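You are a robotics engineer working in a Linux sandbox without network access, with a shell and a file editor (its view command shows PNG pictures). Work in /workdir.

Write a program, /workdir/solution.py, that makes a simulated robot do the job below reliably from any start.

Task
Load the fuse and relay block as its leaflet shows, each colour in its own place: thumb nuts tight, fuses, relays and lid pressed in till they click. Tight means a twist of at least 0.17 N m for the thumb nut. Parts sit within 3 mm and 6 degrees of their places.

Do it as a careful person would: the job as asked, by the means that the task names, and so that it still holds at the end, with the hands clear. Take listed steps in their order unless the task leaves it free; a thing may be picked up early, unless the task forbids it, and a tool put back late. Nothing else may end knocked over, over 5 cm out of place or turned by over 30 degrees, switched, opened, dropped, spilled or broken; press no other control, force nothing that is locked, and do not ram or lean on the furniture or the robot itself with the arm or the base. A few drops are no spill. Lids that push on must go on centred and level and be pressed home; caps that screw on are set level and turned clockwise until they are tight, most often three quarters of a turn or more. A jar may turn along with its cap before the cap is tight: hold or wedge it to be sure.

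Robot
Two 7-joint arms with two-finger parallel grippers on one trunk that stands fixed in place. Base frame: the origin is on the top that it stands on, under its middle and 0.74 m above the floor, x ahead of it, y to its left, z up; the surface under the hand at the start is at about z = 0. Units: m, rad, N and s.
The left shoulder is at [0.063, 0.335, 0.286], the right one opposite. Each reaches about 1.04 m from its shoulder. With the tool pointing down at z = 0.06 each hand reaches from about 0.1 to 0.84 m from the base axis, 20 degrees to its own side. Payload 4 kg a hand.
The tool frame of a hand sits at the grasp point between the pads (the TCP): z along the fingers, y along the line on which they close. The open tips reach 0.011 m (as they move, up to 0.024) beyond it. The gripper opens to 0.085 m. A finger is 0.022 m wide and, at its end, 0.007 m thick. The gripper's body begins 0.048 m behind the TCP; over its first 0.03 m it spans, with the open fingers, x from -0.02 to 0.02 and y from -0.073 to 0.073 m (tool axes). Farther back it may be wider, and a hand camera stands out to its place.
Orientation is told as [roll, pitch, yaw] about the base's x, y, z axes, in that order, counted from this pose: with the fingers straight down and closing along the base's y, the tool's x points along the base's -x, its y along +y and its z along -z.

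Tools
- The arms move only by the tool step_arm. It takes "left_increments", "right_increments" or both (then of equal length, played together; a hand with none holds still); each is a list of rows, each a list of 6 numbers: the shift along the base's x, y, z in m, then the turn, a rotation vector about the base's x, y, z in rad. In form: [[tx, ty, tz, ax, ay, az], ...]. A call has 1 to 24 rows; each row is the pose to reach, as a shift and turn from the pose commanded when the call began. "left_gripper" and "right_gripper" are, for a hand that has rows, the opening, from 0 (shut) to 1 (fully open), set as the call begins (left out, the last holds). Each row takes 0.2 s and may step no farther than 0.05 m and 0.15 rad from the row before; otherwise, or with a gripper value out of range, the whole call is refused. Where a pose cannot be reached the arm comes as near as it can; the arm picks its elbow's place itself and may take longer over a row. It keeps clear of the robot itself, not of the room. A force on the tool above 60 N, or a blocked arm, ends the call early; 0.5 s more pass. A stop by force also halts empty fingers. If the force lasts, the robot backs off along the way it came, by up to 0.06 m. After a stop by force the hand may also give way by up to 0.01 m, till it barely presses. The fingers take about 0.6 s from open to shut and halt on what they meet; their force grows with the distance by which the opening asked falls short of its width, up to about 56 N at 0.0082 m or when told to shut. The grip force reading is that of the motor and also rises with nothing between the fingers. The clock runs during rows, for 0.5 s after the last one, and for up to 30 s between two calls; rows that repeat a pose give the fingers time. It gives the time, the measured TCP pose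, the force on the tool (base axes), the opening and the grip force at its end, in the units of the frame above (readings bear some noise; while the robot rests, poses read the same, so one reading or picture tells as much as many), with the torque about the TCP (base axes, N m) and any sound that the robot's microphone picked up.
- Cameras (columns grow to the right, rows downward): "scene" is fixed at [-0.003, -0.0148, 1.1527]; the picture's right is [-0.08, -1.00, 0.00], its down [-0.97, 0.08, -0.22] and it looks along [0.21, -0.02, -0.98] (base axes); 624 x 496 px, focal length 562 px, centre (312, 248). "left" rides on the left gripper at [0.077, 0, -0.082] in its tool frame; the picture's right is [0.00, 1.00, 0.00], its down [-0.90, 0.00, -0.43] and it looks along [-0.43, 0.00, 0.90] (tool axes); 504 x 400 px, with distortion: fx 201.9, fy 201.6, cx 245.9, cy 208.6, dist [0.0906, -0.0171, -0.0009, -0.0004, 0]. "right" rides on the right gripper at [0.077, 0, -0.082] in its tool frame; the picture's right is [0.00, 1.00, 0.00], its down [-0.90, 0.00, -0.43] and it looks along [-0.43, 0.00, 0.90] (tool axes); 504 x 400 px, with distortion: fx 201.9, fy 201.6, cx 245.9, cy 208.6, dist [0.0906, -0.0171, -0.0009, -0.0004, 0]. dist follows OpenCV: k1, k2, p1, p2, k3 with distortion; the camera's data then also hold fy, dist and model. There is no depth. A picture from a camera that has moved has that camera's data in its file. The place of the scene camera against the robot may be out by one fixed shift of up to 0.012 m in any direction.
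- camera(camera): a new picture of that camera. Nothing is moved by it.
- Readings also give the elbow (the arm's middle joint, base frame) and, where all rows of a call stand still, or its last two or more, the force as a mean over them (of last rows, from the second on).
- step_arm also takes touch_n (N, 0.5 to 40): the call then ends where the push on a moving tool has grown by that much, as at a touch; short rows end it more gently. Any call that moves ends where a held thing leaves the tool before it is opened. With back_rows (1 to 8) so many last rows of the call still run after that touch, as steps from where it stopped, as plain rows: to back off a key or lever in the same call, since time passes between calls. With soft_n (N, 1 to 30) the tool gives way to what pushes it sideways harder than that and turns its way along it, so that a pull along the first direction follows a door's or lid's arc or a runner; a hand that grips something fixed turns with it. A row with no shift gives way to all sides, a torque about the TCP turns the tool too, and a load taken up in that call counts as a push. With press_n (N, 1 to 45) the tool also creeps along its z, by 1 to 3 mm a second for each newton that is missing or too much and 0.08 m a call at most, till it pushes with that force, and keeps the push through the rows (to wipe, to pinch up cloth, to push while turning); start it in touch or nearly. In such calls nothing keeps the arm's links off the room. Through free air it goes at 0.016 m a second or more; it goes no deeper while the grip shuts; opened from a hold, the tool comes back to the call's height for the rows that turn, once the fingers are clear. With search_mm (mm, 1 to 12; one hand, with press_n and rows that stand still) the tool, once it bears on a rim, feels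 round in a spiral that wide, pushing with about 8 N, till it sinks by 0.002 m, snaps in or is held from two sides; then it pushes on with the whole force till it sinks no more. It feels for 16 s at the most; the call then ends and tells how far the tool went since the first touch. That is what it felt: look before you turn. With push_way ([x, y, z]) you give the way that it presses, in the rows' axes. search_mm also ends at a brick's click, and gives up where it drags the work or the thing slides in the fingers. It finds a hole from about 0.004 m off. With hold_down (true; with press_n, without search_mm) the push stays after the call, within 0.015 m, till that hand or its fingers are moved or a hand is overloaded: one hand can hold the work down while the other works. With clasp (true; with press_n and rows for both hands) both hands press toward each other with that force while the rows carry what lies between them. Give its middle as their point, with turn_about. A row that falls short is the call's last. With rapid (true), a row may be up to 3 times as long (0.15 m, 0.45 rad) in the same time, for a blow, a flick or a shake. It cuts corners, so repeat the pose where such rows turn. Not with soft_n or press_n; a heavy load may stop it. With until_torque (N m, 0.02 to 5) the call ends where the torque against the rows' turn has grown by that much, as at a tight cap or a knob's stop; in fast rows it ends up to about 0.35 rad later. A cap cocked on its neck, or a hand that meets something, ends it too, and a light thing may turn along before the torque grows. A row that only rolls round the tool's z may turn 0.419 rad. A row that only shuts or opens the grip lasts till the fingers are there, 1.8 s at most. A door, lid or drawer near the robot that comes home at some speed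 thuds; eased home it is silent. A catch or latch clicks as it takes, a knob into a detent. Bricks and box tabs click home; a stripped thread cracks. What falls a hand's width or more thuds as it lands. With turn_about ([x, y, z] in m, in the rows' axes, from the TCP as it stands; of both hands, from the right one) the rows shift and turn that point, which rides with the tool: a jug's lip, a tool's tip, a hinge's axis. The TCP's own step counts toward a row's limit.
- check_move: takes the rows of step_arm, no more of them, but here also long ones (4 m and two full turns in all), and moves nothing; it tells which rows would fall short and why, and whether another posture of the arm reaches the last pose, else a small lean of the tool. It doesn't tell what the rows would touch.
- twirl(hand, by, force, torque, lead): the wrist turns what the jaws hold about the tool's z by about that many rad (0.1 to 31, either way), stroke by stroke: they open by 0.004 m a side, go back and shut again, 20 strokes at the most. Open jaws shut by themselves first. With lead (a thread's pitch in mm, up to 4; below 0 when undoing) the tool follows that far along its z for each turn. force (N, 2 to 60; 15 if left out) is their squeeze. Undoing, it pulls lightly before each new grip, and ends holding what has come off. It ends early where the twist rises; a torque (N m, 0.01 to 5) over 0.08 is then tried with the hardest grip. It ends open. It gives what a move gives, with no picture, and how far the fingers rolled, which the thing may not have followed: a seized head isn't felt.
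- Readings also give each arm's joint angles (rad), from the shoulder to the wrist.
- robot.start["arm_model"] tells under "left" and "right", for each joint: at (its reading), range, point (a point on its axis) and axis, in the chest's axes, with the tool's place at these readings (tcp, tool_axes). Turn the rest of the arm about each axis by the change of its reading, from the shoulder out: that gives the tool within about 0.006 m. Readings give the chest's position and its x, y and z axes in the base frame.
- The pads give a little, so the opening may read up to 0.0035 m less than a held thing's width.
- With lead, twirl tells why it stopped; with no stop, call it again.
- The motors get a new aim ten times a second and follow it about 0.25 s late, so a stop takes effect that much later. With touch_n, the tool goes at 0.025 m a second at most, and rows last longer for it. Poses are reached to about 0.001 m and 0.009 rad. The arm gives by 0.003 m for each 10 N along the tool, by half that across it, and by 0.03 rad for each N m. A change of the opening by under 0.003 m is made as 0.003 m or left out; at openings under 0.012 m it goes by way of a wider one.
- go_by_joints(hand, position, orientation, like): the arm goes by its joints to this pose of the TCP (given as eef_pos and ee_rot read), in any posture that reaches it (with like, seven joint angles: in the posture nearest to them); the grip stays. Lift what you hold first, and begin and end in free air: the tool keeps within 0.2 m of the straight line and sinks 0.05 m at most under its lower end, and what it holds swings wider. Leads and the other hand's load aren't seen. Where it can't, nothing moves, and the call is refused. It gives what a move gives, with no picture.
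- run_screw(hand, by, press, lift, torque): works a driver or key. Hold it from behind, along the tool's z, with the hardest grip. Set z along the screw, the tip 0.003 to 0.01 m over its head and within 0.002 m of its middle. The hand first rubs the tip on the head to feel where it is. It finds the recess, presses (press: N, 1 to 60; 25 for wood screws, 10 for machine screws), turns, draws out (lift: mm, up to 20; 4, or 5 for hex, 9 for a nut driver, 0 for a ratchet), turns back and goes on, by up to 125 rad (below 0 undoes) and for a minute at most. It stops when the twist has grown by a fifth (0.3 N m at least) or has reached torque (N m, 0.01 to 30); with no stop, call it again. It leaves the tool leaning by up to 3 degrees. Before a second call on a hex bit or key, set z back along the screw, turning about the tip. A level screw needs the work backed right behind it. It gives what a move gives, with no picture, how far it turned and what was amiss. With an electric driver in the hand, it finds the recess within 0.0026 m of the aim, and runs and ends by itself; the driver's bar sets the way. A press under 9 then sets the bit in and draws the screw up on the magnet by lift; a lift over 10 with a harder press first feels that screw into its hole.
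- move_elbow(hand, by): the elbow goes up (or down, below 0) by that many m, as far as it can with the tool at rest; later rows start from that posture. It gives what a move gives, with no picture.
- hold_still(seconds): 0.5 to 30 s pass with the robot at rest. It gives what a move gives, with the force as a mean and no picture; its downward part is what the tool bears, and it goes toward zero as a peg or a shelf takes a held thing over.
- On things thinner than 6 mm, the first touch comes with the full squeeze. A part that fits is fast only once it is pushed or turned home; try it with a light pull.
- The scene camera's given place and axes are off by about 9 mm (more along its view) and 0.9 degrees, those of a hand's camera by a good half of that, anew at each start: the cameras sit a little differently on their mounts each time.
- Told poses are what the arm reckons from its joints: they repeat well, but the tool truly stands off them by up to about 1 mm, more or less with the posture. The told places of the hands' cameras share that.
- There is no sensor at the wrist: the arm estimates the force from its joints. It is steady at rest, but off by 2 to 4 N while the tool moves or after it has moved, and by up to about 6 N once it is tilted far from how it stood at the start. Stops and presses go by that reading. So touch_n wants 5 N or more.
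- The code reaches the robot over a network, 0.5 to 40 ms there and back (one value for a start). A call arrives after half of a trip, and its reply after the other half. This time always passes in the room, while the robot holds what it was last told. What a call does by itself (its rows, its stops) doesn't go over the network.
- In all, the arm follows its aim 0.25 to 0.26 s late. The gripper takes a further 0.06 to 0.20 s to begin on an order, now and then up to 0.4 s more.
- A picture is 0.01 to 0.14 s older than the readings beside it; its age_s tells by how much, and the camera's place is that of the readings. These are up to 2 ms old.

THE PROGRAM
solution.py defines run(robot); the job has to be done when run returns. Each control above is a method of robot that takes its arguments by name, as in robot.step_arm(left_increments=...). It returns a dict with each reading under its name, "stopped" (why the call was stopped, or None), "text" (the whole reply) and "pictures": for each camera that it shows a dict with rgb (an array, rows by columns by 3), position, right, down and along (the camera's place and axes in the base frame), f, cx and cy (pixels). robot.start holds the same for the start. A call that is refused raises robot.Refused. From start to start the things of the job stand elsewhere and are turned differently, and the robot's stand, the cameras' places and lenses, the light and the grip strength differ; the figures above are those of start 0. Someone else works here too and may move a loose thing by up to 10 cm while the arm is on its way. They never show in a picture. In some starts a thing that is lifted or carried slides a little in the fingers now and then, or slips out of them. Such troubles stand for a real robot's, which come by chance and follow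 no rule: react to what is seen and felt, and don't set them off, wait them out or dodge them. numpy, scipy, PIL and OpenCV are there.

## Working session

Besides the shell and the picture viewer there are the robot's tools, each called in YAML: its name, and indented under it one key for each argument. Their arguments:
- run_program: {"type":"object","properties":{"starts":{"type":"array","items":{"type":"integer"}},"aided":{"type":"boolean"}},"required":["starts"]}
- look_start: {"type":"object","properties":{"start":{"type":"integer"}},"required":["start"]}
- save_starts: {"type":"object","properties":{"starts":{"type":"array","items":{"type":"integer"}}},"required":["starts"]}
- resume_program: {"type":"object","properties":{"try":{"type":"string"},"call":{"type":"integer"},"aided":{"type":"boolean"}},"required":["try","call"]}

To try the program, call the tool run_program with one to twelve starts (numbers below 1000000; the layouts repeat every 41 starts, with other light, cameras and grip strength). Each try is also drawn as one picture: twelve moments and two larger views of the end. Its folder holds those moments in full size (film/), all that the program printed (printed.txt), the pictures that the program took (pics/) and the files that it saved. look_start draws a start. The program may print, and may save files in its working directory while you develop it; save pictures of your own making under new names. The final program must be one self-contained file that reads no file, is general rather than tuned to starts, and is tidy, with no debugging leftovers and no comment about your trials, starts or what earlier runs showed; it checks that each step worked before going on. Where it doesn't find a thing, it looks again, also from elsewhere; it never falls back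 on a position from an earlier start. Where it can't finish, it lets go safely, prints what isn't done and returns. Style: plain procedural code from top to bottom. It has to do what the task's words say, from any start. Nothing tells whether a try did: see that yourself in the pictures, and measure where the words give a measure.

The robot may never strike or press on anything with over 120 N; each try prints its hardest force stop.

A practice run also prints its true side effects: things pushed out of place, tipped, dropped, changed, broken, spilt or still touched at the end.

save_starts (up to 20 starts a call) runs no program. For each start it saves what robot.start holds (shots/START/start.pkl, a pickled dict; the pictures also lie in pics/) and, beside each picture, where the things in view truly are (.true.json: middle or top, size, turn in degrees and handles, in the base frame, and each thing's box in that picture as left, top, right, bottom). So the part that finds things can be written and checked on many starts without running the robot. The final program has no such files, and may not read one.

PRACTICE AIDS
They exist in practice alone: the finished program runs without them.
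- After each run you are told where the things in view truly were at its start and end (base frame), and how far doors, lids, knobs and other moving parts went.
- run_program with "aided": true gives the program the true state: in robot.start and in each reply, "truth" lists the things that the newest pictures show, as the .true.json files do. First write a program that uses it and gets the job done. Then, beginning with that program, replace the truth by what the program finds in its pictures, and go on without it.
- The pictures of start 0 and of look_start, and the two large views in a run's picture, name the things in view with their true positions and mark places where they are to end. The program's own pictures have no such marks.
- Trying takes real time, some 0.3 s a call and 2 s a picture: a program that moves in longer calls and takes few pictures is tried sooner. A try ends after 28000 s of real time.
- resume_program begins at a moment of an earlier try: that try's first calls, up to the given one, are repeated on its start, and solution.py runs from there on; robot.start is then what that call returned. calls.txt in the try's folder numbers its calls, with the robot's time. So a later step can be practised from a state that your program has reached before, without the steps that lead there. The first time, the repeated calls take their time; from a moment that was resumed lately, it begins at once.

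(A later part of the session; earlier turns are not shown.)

View /workdir/v/a.png

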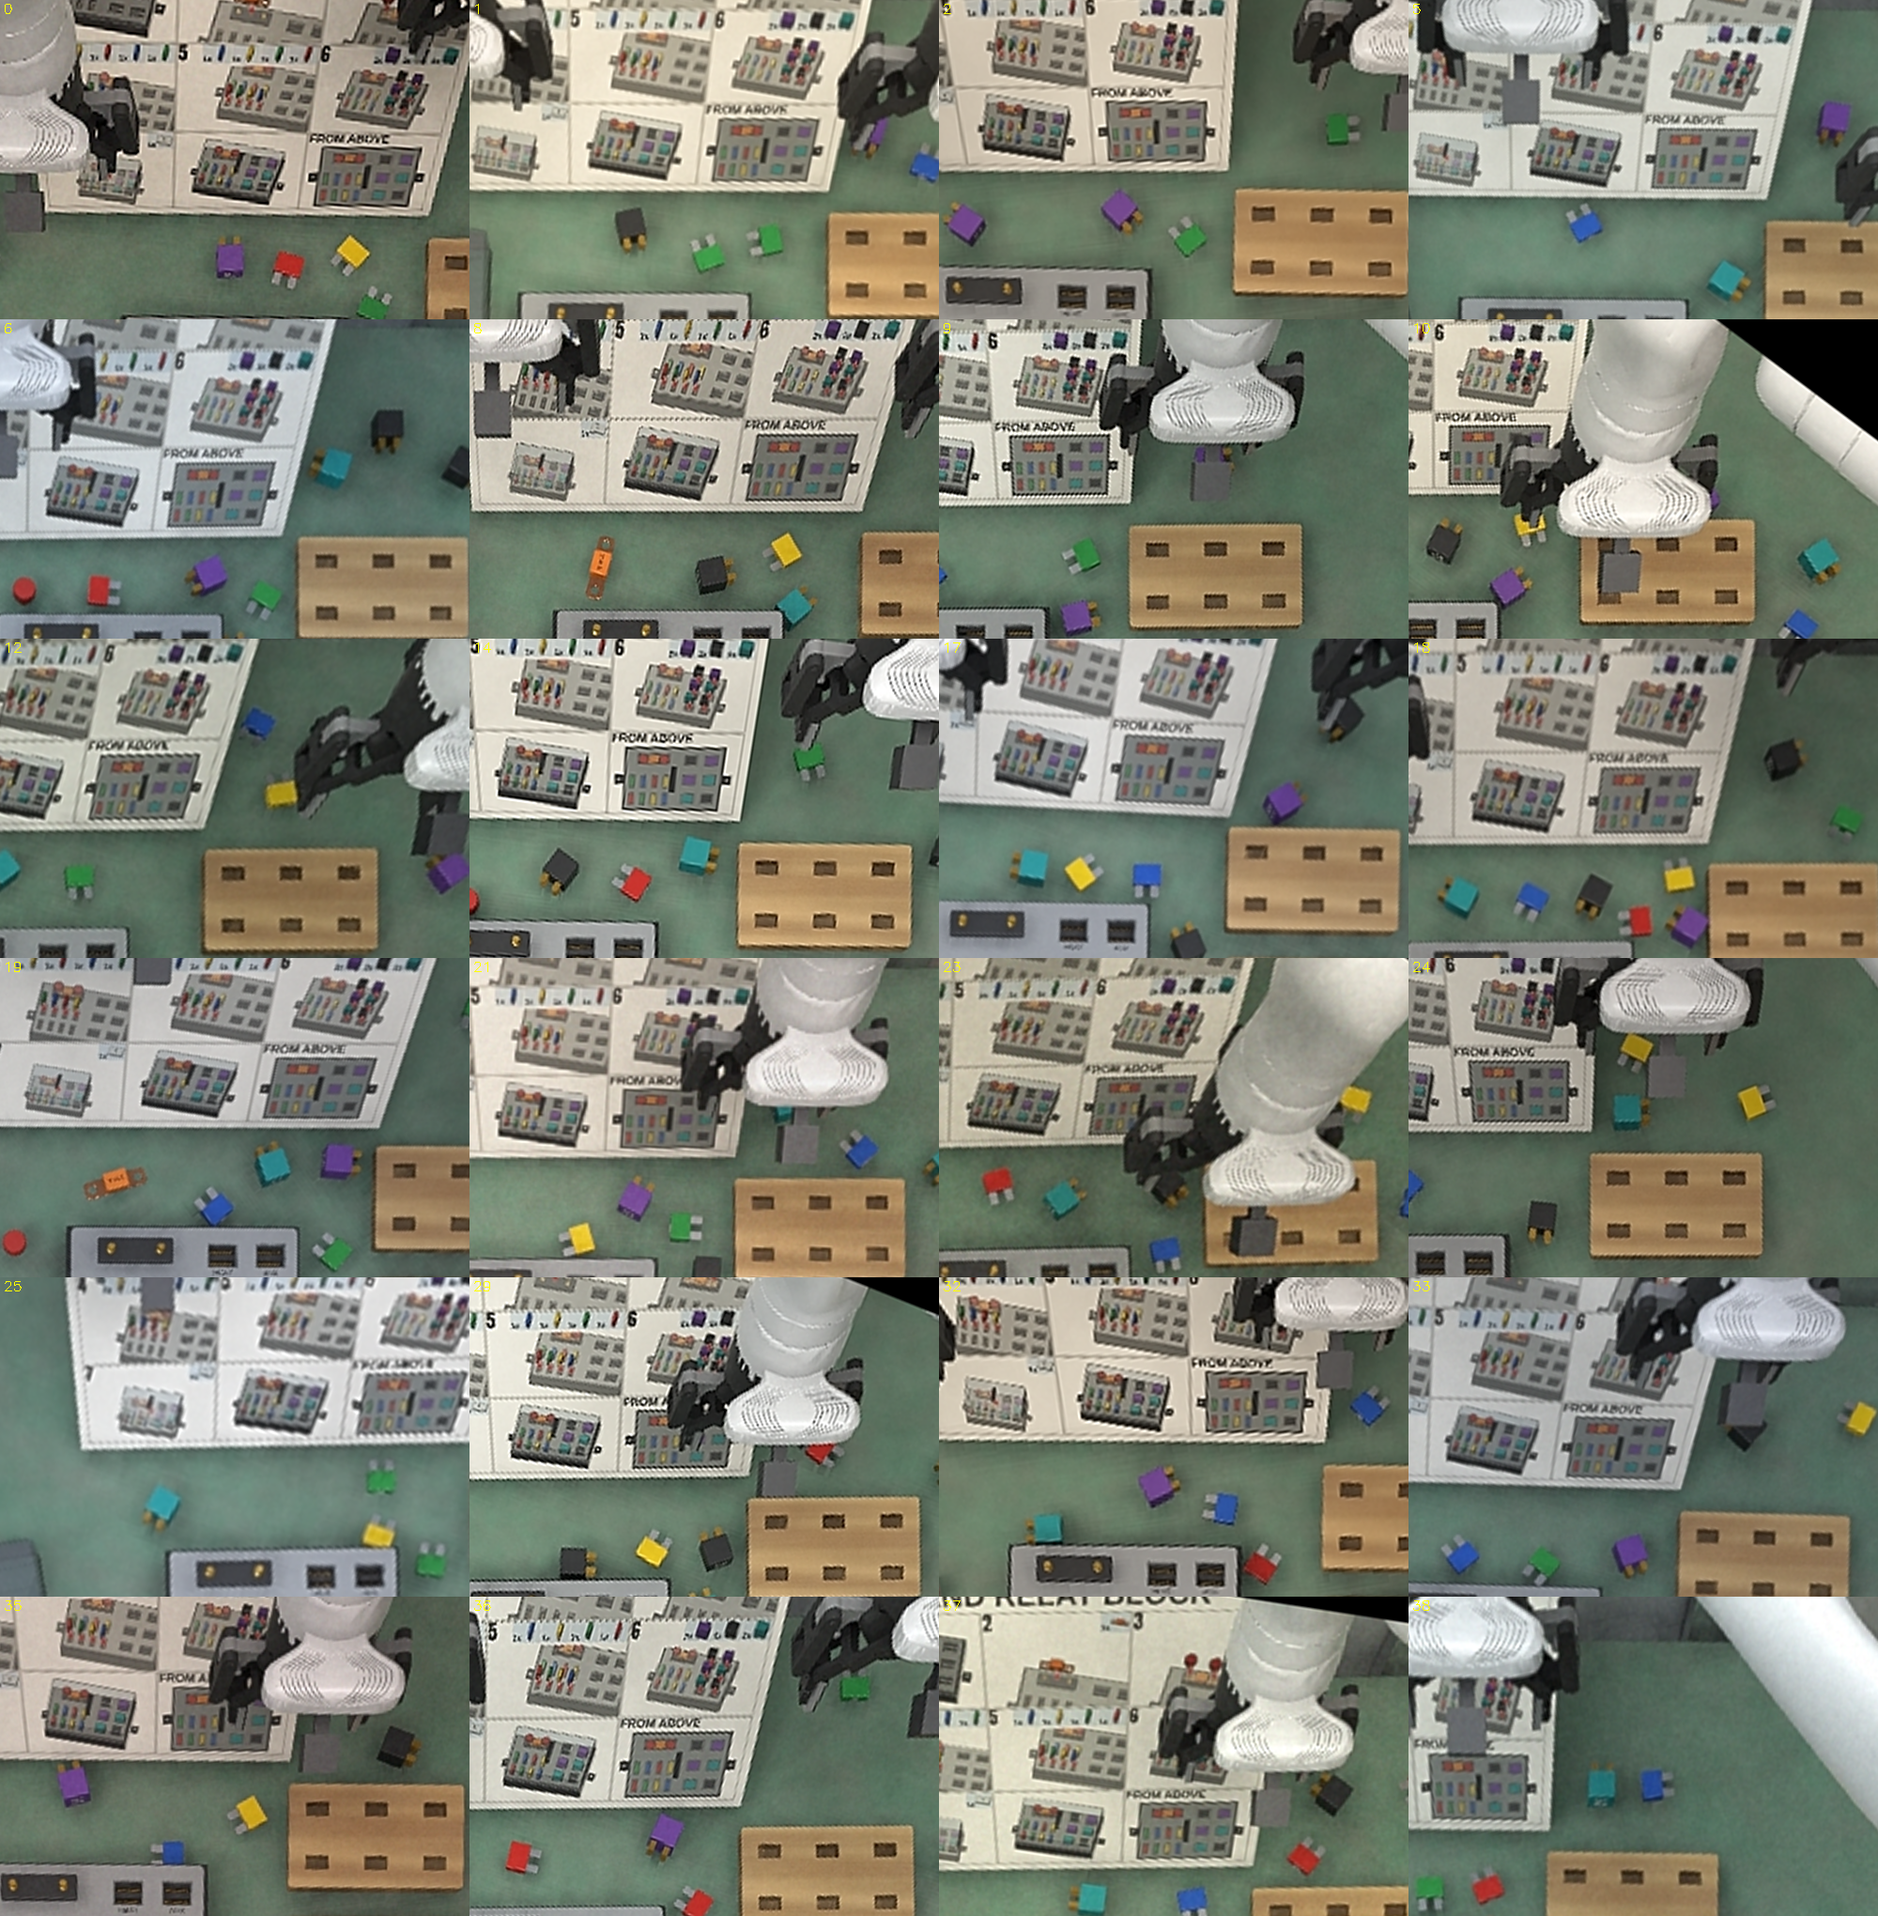

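```bash
cd /workdir; cat > t2.py <<'E'
import pickle,numpy as np,cv2,json
M=np.full((900,1500,3),255,np.uint8)
def px(p): return (int(700-p[1]*1000),int(780-p[0]*1000))
for x in np.arange(-0.1,0.8,0.1): cv2.line(M,px((x,0.7)),px((x,-0.8)),(220,220,220)); cv2.putText(M,'%.1f'%x,px((x,0.7)),0,0.4,(0,0,0))
for y in np.arange(-0.8,0.71,0.1): cv2.line(M,px((-0.1,y)),px((0.8,y)),(220,220,220)); cv2.putText(M,'%.1f'%y,px((-0.1,y)),0,0.4,(0,0,0))
col={'main fuse':(0,140,255),'maxi fuse':(255,0,0),'plug-in relay':(0,150,0),'thumb nut':(0,0,255),'fuse block lid':(0,0,0)}
for s in range(41):
    d=pickle.load(open(f'shots/{s}/start.pkl','rb'))
    if s<6: print(np.round(np.array(d['arm_model']['left']['point'][0])+d['chest position'],3),np.round(np.array(d['arm_model']['right']['point'][0])+d['chest position'],3))
    T={}
    for c in ['scene','left','right']:
        for t in json.load(open(f'shots/{s}/pics/000_{c}.true.json'))['things']:
            T[(t['name'],tuple(t['centre']))]=t
    for t in T.values():
        cv2.circle(M,px(t['centre']),3,col[t['name']],-1); cv2.putText(M,str(s),px(t['centre']),0,0.3,col[t['name']])
    print(s,[ (t['yaw'],t['foot_top_z']) for t in T.values() if t['name']=='plug-in relay' and t['foot_top_z'][1]!=0.022],[ (t['yaw'],t['foot_top_z']) for t in T.values() if t['name']=='maxi fuse' and t['foot_top_z'][1]!=0.009], d['left_eef_pos'],d['right_eef_pos'])
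for y in (0.33,-0.33):
    cv2.circle(M,px((0.06,y)),46,(0,0,0)); cv2.circle(M,px((0.06,y)),243,(150,150,150))
cv2.circle(M,px((0,0)),45,(0,0,0))
cv2.imwrite('v/a.png',M)
E
python3 t2.py
```

```text
[0.06  0.33  0.158] [ 0.06  -0.33   0.158]
0 [] [(-17.0, [0.0, 0.023])] [0.3673, 0.0807, 0.3535] [0.4784, -0.2588, 0.3213]
[0.06  0.33  0.158] [ 0.06  -0.33   0.158]
1 [] [] [0.4457, 0.1112, 0.3302] [0.3964, -0.2325, 0.3702]
[0.06  0.33  0.158] [ 0.06  -0.33   0.158]
2 [] [] [0.4274, 0.1709, 0.3456] [0.4837, -0.2478, 0.2824]
[0.06  0.33  0.157] [ 0.06  -0.33   0.157]
3 [] [] [0.3892, 0.245, 0.3198] [0.454, -0.0743, 0.291]
[0.06  0.33  0.158] [ 0.06  -0.33   0.158]
4 [] [] [0.4348, 0.4478, 0.2725] [0.3756, 0.0234, 0.3639]
[0.06  0.33  0.157] [ 0.06  -0.33   0.157]
5 [] [] [0.4601, 0.0102, 0.3616] [0.361, -0.2841, 0.3563]
6 [] [] [0.4423, 0.1256, 0.2839] [0.4714, -0.3344, 0.2777]
7 [(-90.0, [0.006, 0.044])] [] [0.3968, 0.4843, 0.3105] [0.3735, 0.0437, 0.277]
8 [] [] [0.4428, 0.1222, 0.3241] [0.4006, -0.2259, 0.3626]
9 [] [] [0.4939, 0.3857, 0.3359] [0.4538, -0.0783, 0.2952]
10 [] [] [0.4064, 0.4772, 0.3708] [0.3756, -0.013, 0.3439]
11 [] [] [0.4674, 0.4676, 0.323] [0.3759, 0.0029, 0.27]
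12 [] [] [0.4498, 0.3055, 0.2824] [0.3693, -0.07, 0.3404]
13 [] [] [0.3767, 0.2633, 0.3224] [0.4465, -0.1065, 0.2967]
14 [] [] [0.4053, 0.2172, 0.2752] [0.4189, -0.1887, 0.3634]
15 [] [] [0.4266, 0.4657, 0.2743] [0.376, 0.0109, 0.3214]
16 [] [] [0.3478, 0.5209, 0.3502] [0.3756, 0.0195, 0.3593]
17 [] [(-86.0, [0.0, 0.021])] [0.425, 0.1744, 0.3294] [0.42, -0.1872, 0.3358]
18 [(-108.0, [-0.003, 0.028])] [(-165.0, [0.0, 0.012])] [0.4246, 0.1771, 0.2932] [0.4936, -0.2283, 0.3071]
19 [(-58.0, [0.0, 0.028])] [] [0.5425, 0.0329, 0.2985] [0.3659, -0.2777, 0.3695]
20 [(-113.0, [0.0, 0.031])] [(0.0, [-0.004, 0.018])] [0.4003, 0.4468, 0.3636] [0.3713, 0.0585, 0.3432]
21 [] [] [0.4718, 0.2696, 0.2745] [0.4427, -0.1238, 0.3023]
22 [] [] [0.4678, 0.4173, 0.269] [0.3763, 0.0025, 0.2654]
23 [] [] [0.4439, 0.314, 0.3218] [0.3723, -0.0581, 0.3272]
24 [] [] [0.4926, 0.3708, 0.2847] [0.4525, -0.0813, 0.3318]
25 [] [] [0.543, -0.0158, 0.3005] [0.49, -0.5563, 0.2961]
26 [] [] [0.4207, 0.5211, 0.3575] [0.3755, -0.0264, 0.3523]
27 [] [] [0.4131, 0.2015, 0.3266] [0.4186, -0.1906, 0.3187]
28 [] [(-86.0, [-0.003, 0.015])] [0.4574, 0.0474, 0.3711] [0.4058, -0.4216, 0.3599]
29 [] [] [0.4987, 0.3804, 0.3526] [0.4484, -0.1016, 0.2739]
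30 [] [] [0.5438, -0.0139, 0.2987] [0.4477, -0.543, 0.261]
31 [] [(-156.0, [0.0, 0.016])] [0.4551, -0.0682, 0.371] [0.4526, -0.5223, 0.2695]
32 [] [] [0.4401, 0.1312, 0.3261] [0.4961, -0.2227, 0.2811]
33 [] [(-158.0, [0.0, 0.014])] [0.4303, 0.333, 0.3599] [0.4537, -0.0756, 0.3587]
34 [] [] [0.3835, 0.4629, 0.3544] [0.375, 0.0332, 0.2827]
35 [] [] [0.4163, 0.1951, 0.3534] [0.4446, -0.1175, 0.2629]
36 [] [] [0.4098, 0.2077, 0.3503] [0.4318, -0.1581, 0.3446]
37 [] [] [0.4016, 0.2244, 0.3375] [0.4373, -0.1423, 0.3131]
38 [] [] [0.5087, 0.5688, 0.2729] [0.3693, 0.0689, 0.371]
39 [] [] [0.3974, 0.2315, 0.3699] [0.4887, -0.2376, 0.3064]
40 [] [] [0.4548, 0.0688, 0.3711] [0.457, -0.2947, 0.3259]
```

View /workdir/v/a.png

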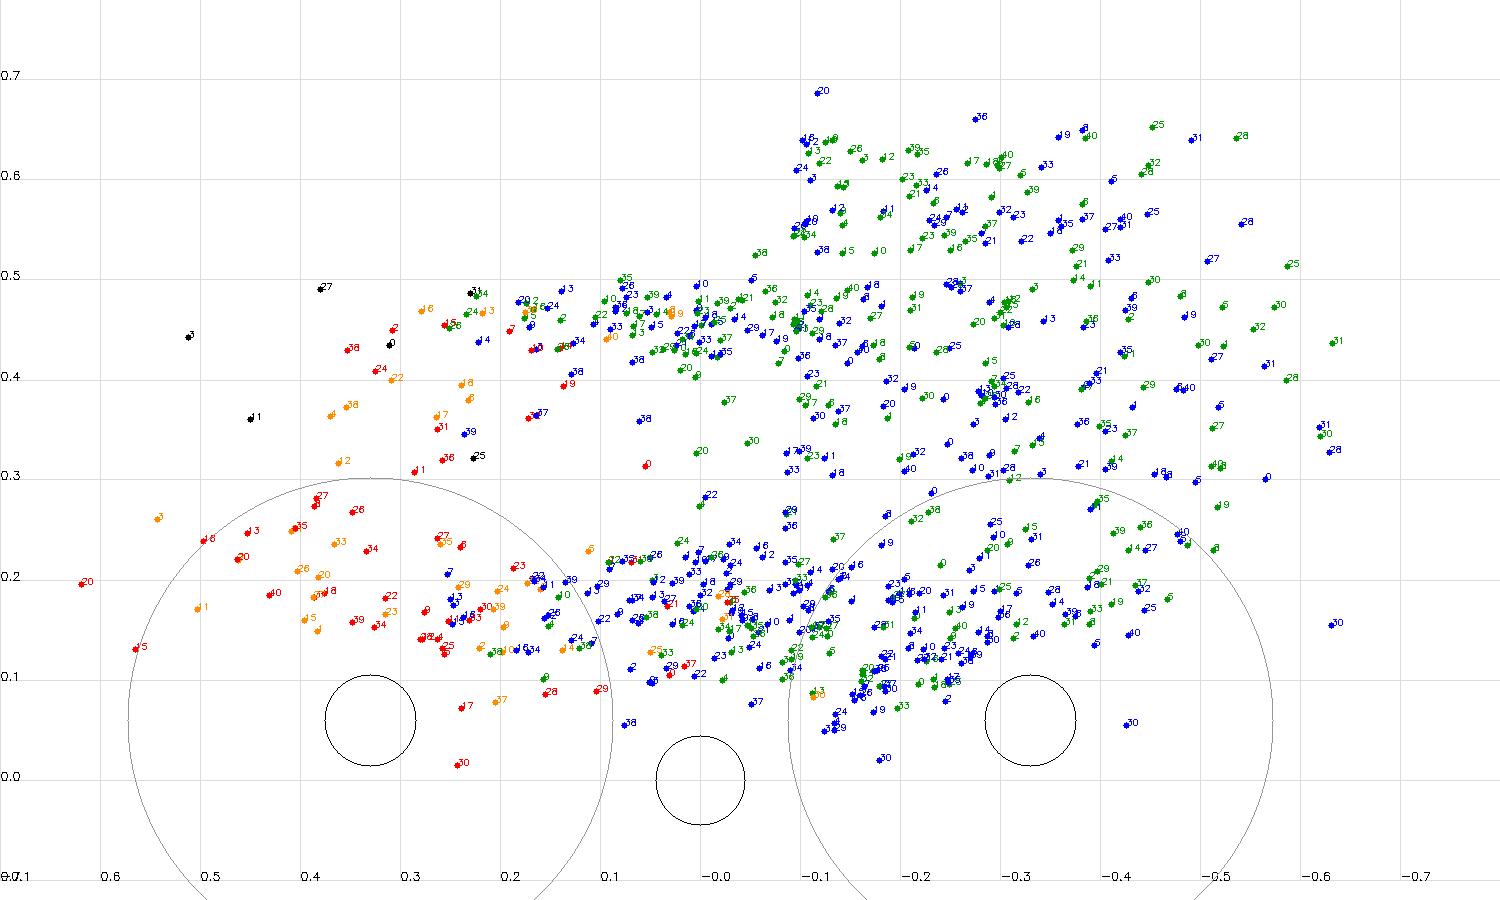

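```bash
cd /workdir; mkdir -p src; cat > src/x_base.py <<'E'
import numpy as np, cv2, os, pickle, time
from scipy.spatial.transform import Rotation as Rot
R0=np.diag([-1.,1.,-1.])
def Rof(rpy): return Rot.from_euler('xyz',rpy).as_matrix()@R0
S={}; AIM={}; LOG=[]
def upd(r):
    S.update(r); return r
def pose(h): return np.array(S[h+'_eef_pos']),Rof(S[h+'_ee_rot'])
def init(robot):
    upd(robot.start)
    for h in ('left','right'): AIM[h]=pose(h)
def move(robot,h,p,R,g=None,**kw):
    for it in range(6):
        p0,Rc=AIM[h]
        d=np.array(p)-p0; rv=Rot.from_matrix(R@Rc.T).as_rotvec()
        n=int(max(1,np.ceil(max(np.linalg.norm(d)/0.045,np.linalg.norm(rv)/0.14))))
        rows=[list(np.r_[d,rv]*(i+1)/n) for i in range(min(n,24))]
        a={h+'_increments':rows}
        if g is not None: a[h+'_gripper']=g
        r=upd(robot.step_arm(**a,**kw))
        AIM[h]=(p0+rows[-1][:3],Rot.from_rotvec(rows[-1][3:]).as_matrix()@Rc)
        if r['stopped']: AIM[h]=pose(h); break
        if n<=24: break
    q,Q=pose(h)
    print(h,np.round(p,3),'err',np.round((q-p)*1e3,1),np.round(Rot.from_matrix(Q@R.T).as_rotvec(),3),r['stopped'],S[h+'_joint angles'])
    return r
CP=np.array([0.077,0,-0.082]); CA=np.array([-0.43,0,0.903])
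def lookpose(target,dist,rpy,up=0.3):
    R=Rof(rpy); d=np.array([-np.sin(0.444-up),0,np.cos(0.444-up)]) if False else np.array([-np.sin(0.444),0,np.cos(0.444)])
    d=np.array([-np.sin(0.444-up),0,np.cos(0.444-up)])
    c=np.array(target)-R@d*dist
    return c-R@CP,R
def snap(robot,c,tag=''):
    r=robot.camera(camera=c); p=r['pictures'][c]
    LOG.append(dict(tag=tag,cam=c,pic=p,S={k:v for k,v in S.items() if k not in('pictures','text')},truth=r.get('truth')))
    pickle.dump(LOG,open('log.pkl','wb'))
    return p
E
cat > src/x_e2.py <<'E'
def run(robot):
    init(robot)
    move(robot,'left',[0.35,0.35,0.35],Rof([0,0,0]))
    def shot(h,t,d,rpy,tag,up=0.3):
        p,R=lookpose(t,d,rpy,up); move(robot,h,p,R); snap(robot,h,tag)
    B=[0.28,-0.09,0.035]
    for rpy in ([0,0.15,0],[0,0.6,0],[0,-0.3,0],[0.5,0.15,0],[-0.5,0.15,0],[0,0.15,1.2],[0,0.15,-1.2],[0,-0.4,1.57]):
        shot('right',B,0.23,rpy,'block')
    shot('right',[0.26,-0.03,0.035],0.13,[0,0.15,0],'slots')
    shot('right',[0.26,-0.03,0.035],0.13,[0,-0.2,1.57],'slots')
    shot('right',[0.28,-0.15,0.035],0.13,[0,0.15,0],'slots')
    shot('right',[0.28,-0.15,0.035],0.13,[0,-0.3,0],'slots')
    shot('right',[0.33,-0.03,0.045],0.13,[0,-0.6,0],'studs')
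    shot('right',[0.33,-0.03,0.045],0.13,[0,0.15,0],'studs')
    move(robot,'right',[0.35,-0.3,0.3],Rof([0,0,0]))
    shot('left',[0.19,0.16,0.005],0.125,[0,0.15,0],'main')
    shot('left',[0.314,0.055,0.012],0.14,[0,-0.6,-1.57],'nut')
    shot('left',[0.105,0.031,0.012],0.14,[0,-0.5,-2.2],'nut')
    move(robot,'left',[0.35,0.1,0.3],Rof([0,0,0]))
    shot('left',[0.435,0.311,0.05],0.3,[0,0.15,0],'lid')
    shot('left',[0.435,0.311,0.05],0.25,[0,-0.5,0.9],'lid')
    for rpy in ([0,0.15,0],[0,0.6,0],[0,-0.3,0],[0.5,0.15,0],[-0.5,0.15,0],[0,0.15,1.2],[0,0.15,-1.2]):
        shot('left',B,0.23,rpy,'block')
    move(robot,'left',[0.35,0.25,0.3],Rof([0,0,0]))
    # gripper seen from the other hand
    move(robot,'right',[0.33,-0.15,0.2],Rof([0,0,0]),g=0.35)
    shot('left',[0.31,-0.15,0.27],0.27,[0,-1.42,-1.57],'grip')
    move(robot,'right',[0.33,-0.15,0.2],Rof([0,0,1.57]))
    snap(robot,'left','grip'); snap(robot,'right','self')
    move(robot,'right',[0.33,-0.15,0.2],Rof([0,0,1.57]),g=0)
    move(robot,'right',[0.33,-0.15,0.2],Rof([0,0,1.57]),g=0)
    snap(robot,'left','grip'); snap(robot,'right','self')
    t=time.time()
    r=robot.check_move(right_increments=[[-0.1,-0.05,-0.1,0,0,0],[-0.2,-0.1,-0.17,0,0,0],[-0.2,-0.1,-0.17,0,0,3]])
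    print(r,time.time()-t)
E
cat src/x_base.py src/x_e2.py > solution.py
```

```text
(no output)
```

run_program:
  starts: [0]
  aided: true

```text
start 0: the program ran to its end; ended at 85 s after 67 calls; force stops 0; side effects: none; picture: runs/006_start0/film.png
truly, at the start (base frame, m): main fuse middle [0.191, 0.16, 0.007], turned -92.0 degrees; maxi fuse middle [0.336, -0.247, 0.005], turned -104.0 degrees; maxi fuse middle [0.381, -0.243, 0.005], turned -26.0 degrees; maxi fuse middle [0.287, -0.231, 0.012], turned -17.0 degrees; maxi fuse middle [0.142, -0.028, 0.005], turned 160.0 degrees; maxi fuse middle [0.301, -0.565, 0.005], turned -152.0 degrees; maxi fuse middle [0.417, -0.147, 0.005], turned 164.0 degrees; maxi fuse middle [0.432, -0.214, 0.005], turned 139.0 degrees; plug-in relay middle [0.162, -0.214, 0.011], turned -172.0 degrees; plug-in relay middle [0.215, -0.24, 0.011], turned 1.0 degrees; plug-in relay middle [0.429, -0.084, 0.011], turned -87.0 degrees; plug-in relay middle [0.144, -0.127, 0.011], turned 146.0 degrees; plug-in relay middle [0.096, -0.218, 0.011], turned -91.0 degrees; thumb nut middle [0.105, 0.031, 0.013], turned 160.0 degrees; thumb nut middle [0.314, 0.055, 0.013], turned -111.0 degrees; fuse block lid middle [0.435, 0.311, 0.036], turned -126.0 degrees
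truly, at the end (base frame, m): main fuse middle [0.191, 0.16, 0.007], turned -92.0 degrees; maxi fuse middle [0.336, -0.247, 0.005], turned -104.0 degrees; maxi fuse middle [0.381, -0.243, 0.005], turned -26.0 degrees; maxi fuse middle [0.287, -0.231, 0.012], turned -17.0 degrees; maxi fuse middle [0.142, -0.028, 0.005], turned 160.0 degrees; maxi fuse middle [0.417, -0.147, 0.005], turned 164.0 degrees; maxi fuse middle [0.432, -0.214, 0.005], turned 139.0 degrees; plug-in relay middle [0.162, -0.214, 0.011], turned -172.0 degrees; plug-in relay middle [0.215, -0.24, 0.011], turned 1.0 degrees; plug-in relay middle [0.429, -0.084, 0.011], turned -87.0 degrees; plug-in relay middle [0.144, -0.127, 0.011], turned 146.0 degrees; plug-in relay middle [0.212, -0.601, 0.011], turned -110.0 degrees; plug-in relay middle [0.096, -0.218, 0.011], turned -91.0 degrees; thumb nut middle [0.105, 0.031, 0.013], turned 160.0 degrees; thumb nut middle [0.314, 0.055, 0.013], turned -111.0 degrees; fuse block lid middle [0.435, 0.311, 0.036], turned -126.0 degrees
r); short by 0.118 m and 0.0 rad; no clear posture reaches the last pose from here; it does with the tool turned by [-0.524, 0.07, 0.0] rad about the base axes)', 'truth': [{'name': 'main fuse', 'centre': [0.191, 0.16, 0.007], 'size': [0.068, 0.019, 0.014], 'yaw': -92.0, 'tilt': 0, 'foot_top_z': [0.0, 0.014]}, {'name': 'maxi fuse', 'centre': [0.336, -0.247, 0.005], 'size': [0.009, 0.029, 0.034], 'yaw': -104.0, 'tilt': 90, 'foot_top_z': [0.0, 0.009]}, {'name': 'maxi fuse', 'centre': [0.381, -0.243, 0.005], 'size': [0.009, 0.029, 0.034], 'yaw': -26.0, 'tilt': 90, 'foot_top_z': [0.0, 0.009]}, {'name': 'maxi fuse', 'centre': [0.287, -0.231, 0.012], 'size': [0.009, 0.029, 0.034], 'yaw': -17.0, 'tilt': 117, 'foot_top_z': [0.0, 0.023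]}, {'name': 'maxi fuse', 'centre': [0.142, -0.028, 0.005], 'size': [0.009, 0.029, 0.034], 'yaw': 160.0, 'tilt': 90, 'foot_top_z': [0.0, 0.009]}, {'name': 'maxi fuse', 'centre': [0.301, -0.565, 0.005], 'size': [0.009, 0.029, 0.034], 'yaw': -152.0, 'tilt': 90, 'foot_top_z': [0.0, 0.009]}, {'name': 'maxi fuse', 'centre': [0.417, -0.147, 0.005], 'size': [0.009, 0.029, 0.034], 'yaw': 164.0, 'tilt': 90, 'foot_top_z': [0.0, 0.009]}, {'name': 'maxi fuse', 'centre': [0.432, -0.214, 0.005], 'size': [0.009, 0.029, 0.034], 'yaw': 139.0, 'tilt': 90, 'foot_top_z': [0.0, 0.009]}, {'name': 'plug-in relay', 'centre': [0.162, -0.214, 0.011], 'size': [0.028, 0.022, 0.038], 'yaw': -172.0, 'tilt': 90, 'foot_top_z': [0.0, 0.022]}, {'name': 'plug-in relay', 'centre': [0.215, -0.24, 0.011], 'size': [0.028, 0.022, 0.038], 'yaw': 1.0, 'tilt': 90, 'foot_top_z': [0.0, 0.022]}, {'name': 'plug-in relay', 'centre': [0.429, -0.084, 0.011], 'size': [0.028, 0.022, 0.038], 'yaw': -87.0, 'tilt': 90, 'foot_top_z': [0.0, 0.022]}, {'name': 'plug-in relay', 'centre': [0.144, -0.127, 0.011], 'size': [0.028, 0.022, 0.038], 'yaw': 146.0, 'tilt': 90, 'foot_top_z': [0.0, 0.022]}, {'name': 'plug-in relay', 'centre': [0.096, -0.218, 0.011], 'size': [0.028, 0.022, 0.038], 'yaw': -91.0, 'tilt': 90, 'foot_top_z': [0.0, 0.022]}, {'name': 'thumb nut', 'centre': [0.105, 0.031, 0.013], 'size': [0.025, 0.025, 0.025], 'yaw': 160.0, 'tilt': 0, 'foot_top_z': [0.0, 0.025]}, {'name': 'thumb nut', 'centre': [0.314, 0.055, 0.013], 'size': [0.025, 0.025, 0.025], 'yaw': -111.0, 'tilt': 0, 'foot_top_z': [0.0, 0.025]}, {'name': 'fuse block lid', 'centre': [0.435, 0.311, 0.036], 'size': [0.242, 0.162, 0.072], 'yaw': -126.0, 'tilt': 0, 'foot_top_z': [0.0, 0.072]}], 'pictures': {}} 0.2419886589050293
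```

```bash
cd /workdir; ls runs
```

```text
002_start1
005_start0
006_start0
```

```bash
cd /workdir; cut -c1-900 runs/006_start0/printed.txt; cat > lg.py <<'E'
import sys,pickle,cv2,numpy as np
# usage: lg.py run out cols scale rot tag/idx...
L=pickle.load(open(f'runs/{sys.argv[1]}/log.pkl','rb'))
out,cols,scale,rot=sys.argv[2],int(sys.argv[3]),float(sys.argv[4]),int(sys.argv[5])
ims=[]
for k,e in enumerate(L):
    if e['tag'] in sys.argv[6:] or str(k) in sys.argv[6:]:
        im=e['pic']['rgb'][...,::-1]
        if rot: im=im[::-1,::-1]
        im=cv2.resize(np.ascontiguousarray(im),None,fx=scale,fy=scale,interpolation=cv2.INTER_CUBIC if scale>1 else cv2.INTER_AREA)
        cv2.putText(im,f"{k} {e['tag']} {e['cam']}",(3,14),0,0.5,(0,255,255),1); ims.append(im)
h=max(i.shape[0] for i in ims);w=max(i.shape[1] for i in ims)
rows=(len(ims)+cols-1)//cols
M=np.zeros((rows*h,cols*w,3),np.uint8)
for k,i in enumerate(ims): M[k//cols*h:k//cols*h+i.shape[0],k%cols*w:k%cols*w+i.shape[1]]=i
cv2.imwrite(out,M)
E
python3 lg.py 006_start0 v/a.png 3 1.3 1 slots studs main nut; python3 lg.py 006_start0 v/b.png 3 1.3 1 grip lid 28 
```

```text
left [0.35 0.35 0.35] err [-0.1 -0.4  0.5] [0. 0. 0.] None [1.066, -0.147, 1.004, 1.791, 0.124, 1.431, 3.056]
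right [ 0.345 -0.09   0.172] err [-0.8 -0.3  0.5] [-0.    -0.002 -0.002] None [-0.108, 0.7, -1.169, 1.822, 0.562, 1.164, 1.887]
right [ 0.399 -0.09   0.13 ] err [-0.1  0.2 -0. ] [-0.002  0.    -0.001] None [-0.045, 1.107, -1.07, 1.337, 0.452, 1.567, 2.154]
right [ 0.279 -0.09   0.187] err [-0.5 -0.8  0.6] [ 0.    -0.002  0.   ] None [0.115, 0.286, -1.148, 2.211, 0.754, 0.857, 1.386]
right [ 0.343 -0.16   0.155] err [-0.4 -0.4  0. ] [0.005 0.    0.001] None [-0.817, 0.904, -1.443, 2.157, 0.572, 0.759, 2.21]
right [ 0.343 -0.02   0.155] err [0.1 0.3 0.2] [ 0.004  0.004 -0.001] None [0.532, 0.944, -0.866, 1.33, 0.648, 1.703, 1.737]
right [ 0.304 -0.029  0.172] err [-0.5  0.4  0.2] [ 0.002 -0.001  0.002] None [0.176, 0.866, -1.342, 1.747, 0.81, 1.412, 2.625]
right [ 0.304 -0.151  0.172] err [ 0.5 -0.7 -0. ] [-0.001  0.003 -0.006] None [-0.353, 0.326, -1.018, 2.159, 0.187, 0.777, 1.168]
right [ 0.28  -0.106  0.186] err [-0.4 -0.1  0.1] [ 0.003 -0.002  0.002] None [-0.579, 0.981, -1.88, 2.309, 1.026, 0.99, 2.918]
right [ 0.325 -0.03   0.072] err [-0.2 -0.2 -0.1] [-0.002 -0.002  0.   ] None [0.143, 0.899, -1.025, 1.857, 0.768, 0.972, 1.635]
right [0.26  0.018 0.092] err [ 0.4 -0.3  0.6] [-0.003  0.004  0.002] None [0.147, 0.949, -1.335, 2.105, 1.21, 0.92, 2.595]
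right [ 0.345 -0.15   0.072] err [ 0.1 -0.6  0.2] [ 0.003  0.002 -0.004] None [-0.197, 0.843, -1.068, 2.04, 0.801, 0.925, 1.813]
right [ 0.322 -0.15   0.097] err [-0.2 -0.1  0.5] [ 0.002  0.003 -0.001] None [0.22, 0.429, -0.747, 2.424, 1.255, 0.546, 1.098]
right [ 0.352 -0.03   0.116] err [ 0.2 -0.2 -0.1] [ 0.002  0.001 -0.003] None [0.71, 0.586, -0.66, 2.224, 1.438, 0.92, 0.661]
right [ 0.395 -0.03   0.082] err [-0.4 -0.1  0.8] [0.003 0.005 0.003] None [0.066, 0.997, -1.098, 1.658, 0.806, 1.15, 1.77]
right [ 0.35 -0.3   0.3 ] err [-0.4 -0.3  0.3] [0.003 0.    0.002] None [-1.11, 0.595, -1.855, 1.876, 0.571, 1.468, 2.279]
left [0.255 0.16  0.037] err [-0.9  0.3 -0.1] [ 0.005 -0.    -0.003] None [0.766, 0.539, 0.197, 2.353, -0.445, 0.426, 2.976]
left [0.314 0.04  0.091] err [ 0.6 -0.3  1.1] [-0.     0.    -0.006] None [-0.166, 0.686, -0.812, 2.37, 1.185, -0.063, 3.075]
left [0.092 0.013 0.089] err [-1.  -0.1  0.6] [ 0.002 -0.001 -0.001] None [0.609, 0.49, -0.552, 2.515, 1.452, -0.197, 2.794]
left [0.35 0.1  0.3 ] err [-0.3  0.8  0.5] [0.004 0.    0.002] None [1.183, 0.175, 0.616, 1.716, 3.039, -1.285, -0.548]
left [0.501 0.311 0.257] err [-0.1  0.7  0.4] [ 0.     0.    -0.003] None [0.483, 0.527, 0.73, 1.44, 2.827, -1.454, 0.265]
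left [0.408 0.277 0.215] err [-0.4 -0.2  0.2] [-0.    -0.005 -0.   ] None [1.686, 0.623, 1.637, 2.168, 2.843, -0.744, -0.836]
left [ 0.345 -0.09   0.172] err [-0.4 -0.5  0.5] [ 0.002 -0.002 -0.   ] None [1.398, 0.789, 0.932, 1.41, 2.442, -1.398, -0.401]
left [ 0.399 -0.09   0.13 ] err [ 0.2 -0.8  1.1] [ 0.002  0.004 -0.004] None [0.923, 1.122, 0.702, 0.857, 2.269, -1.892, -0.403]
left [ 0.279 -0.09   0.187] err [ 0.4 -0.4  0.6] [-0.003 -0.002  0.001] None [2.025, 0.71, 1.23, 1.768, 2.621, -0.955, -0.681]
left [ 0.343 -0.16   0.155] err [-31.8  35.4  15.8] [-0.247 -0.22  -0.024] None [1.635, 0.925, 1.028, 1.241, 2.621, -1.471, -0.679]
left [ 0.343 -0.02   0.155] err [-32.   34.9  17. ] [-0.22  -0.167  0.19 ] None [0.941, 0.307, 0.579, 2.466, 1.477, -0.759, 0.906]
left [ 0.304 -0.029  0.172] err [-32.1  34.8  16.3] [ 0.124 -0.298  0.091] None [2.143, 0.592, 1.433, 2.04, 2.592, -0.881, -1.738]
left [ 0.304 -0.151  0.172] err [-31.   34.5  16.6] [-0.288  0.14   0.089] None [1.265, 0.548, 0.457, 1.593, 2.599, -1.115, 0.522]
left [0.35 0.25 0.3 ] err [-32.6  34.9  16.4] [-0.249 -0.221  0.061] None [0.539, -0.335, 0.466, 2.121, 3.06, -1.075, -0.108]
right [ 0.33 -0.15  0.2 ] err [ 0.4 -0.4  0.1] [-0.005  0.003  0.   ] None [-0.387, 0.553, -1.391, 2.012, 0.614, 1.112, 1.862]
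left [0.31  0.027 0.336] err [-31.1  34.3  16.5] [-0.223  0.094 -0.234] None [2.159, -1.496, 1.501, 2.391, 2.815, -0.407, 1.714]
right [ 0.33 -0.15  0.2 ] err [ 0.  -0.1  0.1] [0.004 0.002 0.004] None [-0.349, 0.984, -1.81, 2.018, 0.944, 1.506, 2.995]
right [ 0.33 -0.15  0.2 ] err [0. 0. 0.] [0.004 0.002 0.004] None [-0.349, 0.984, -1.808, 2.018, 0.944, 1.504, 2.995]
right [ 0.33 -0.15  0.2 ] err [0.1 0.  0. ] [0.004 0.002 0.004] None [-0.349, 0.984, -1.808, 2.018, 0.944, 1.504, 2.995]
{'stopped': None, 'text': 'right hand would fall short: row 2, 3 (row 2: joint 4 at its end (1 is at the shoulder); short by 0.118 m and 0.0 rad; no clear posture reaches the last pose from here; it does with the tool turned by [-0.524, 0.07, 0.0] rad about the base axes)', 'right hand would fall short': 'row 2, 3 (row 2: joint 4 at its end (1 is at the shoulder); short by 0.118 m and 0.0 rad; no clear posture reaches the last pose from here; it does with the tool turned by [-0.524, 0.07, 0.0] rad about the base axes)', 'truth': [{'name': 'main fuse', 'centre': [0.191, 0.16, 0.007], 'size': [0.068, 0.019, 0.014], 'yaw': -92.0, 'tilt': 0, 'foot_top_z': [0.0, 0.014]}, {'name': 'maxi fuse', 'centre': [0.336, -0.247, 0.005], 'size': [0.009, 0.029, 0.034], 'yaw': -104.0, 'tilt': 90, 'foot_top_z': [0.0, 0.009]}, {'name': 'maxi fuse', 'centre': [0.381, -0.243, 0.005], 'size': [0.009, 0.029, 0.0
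```

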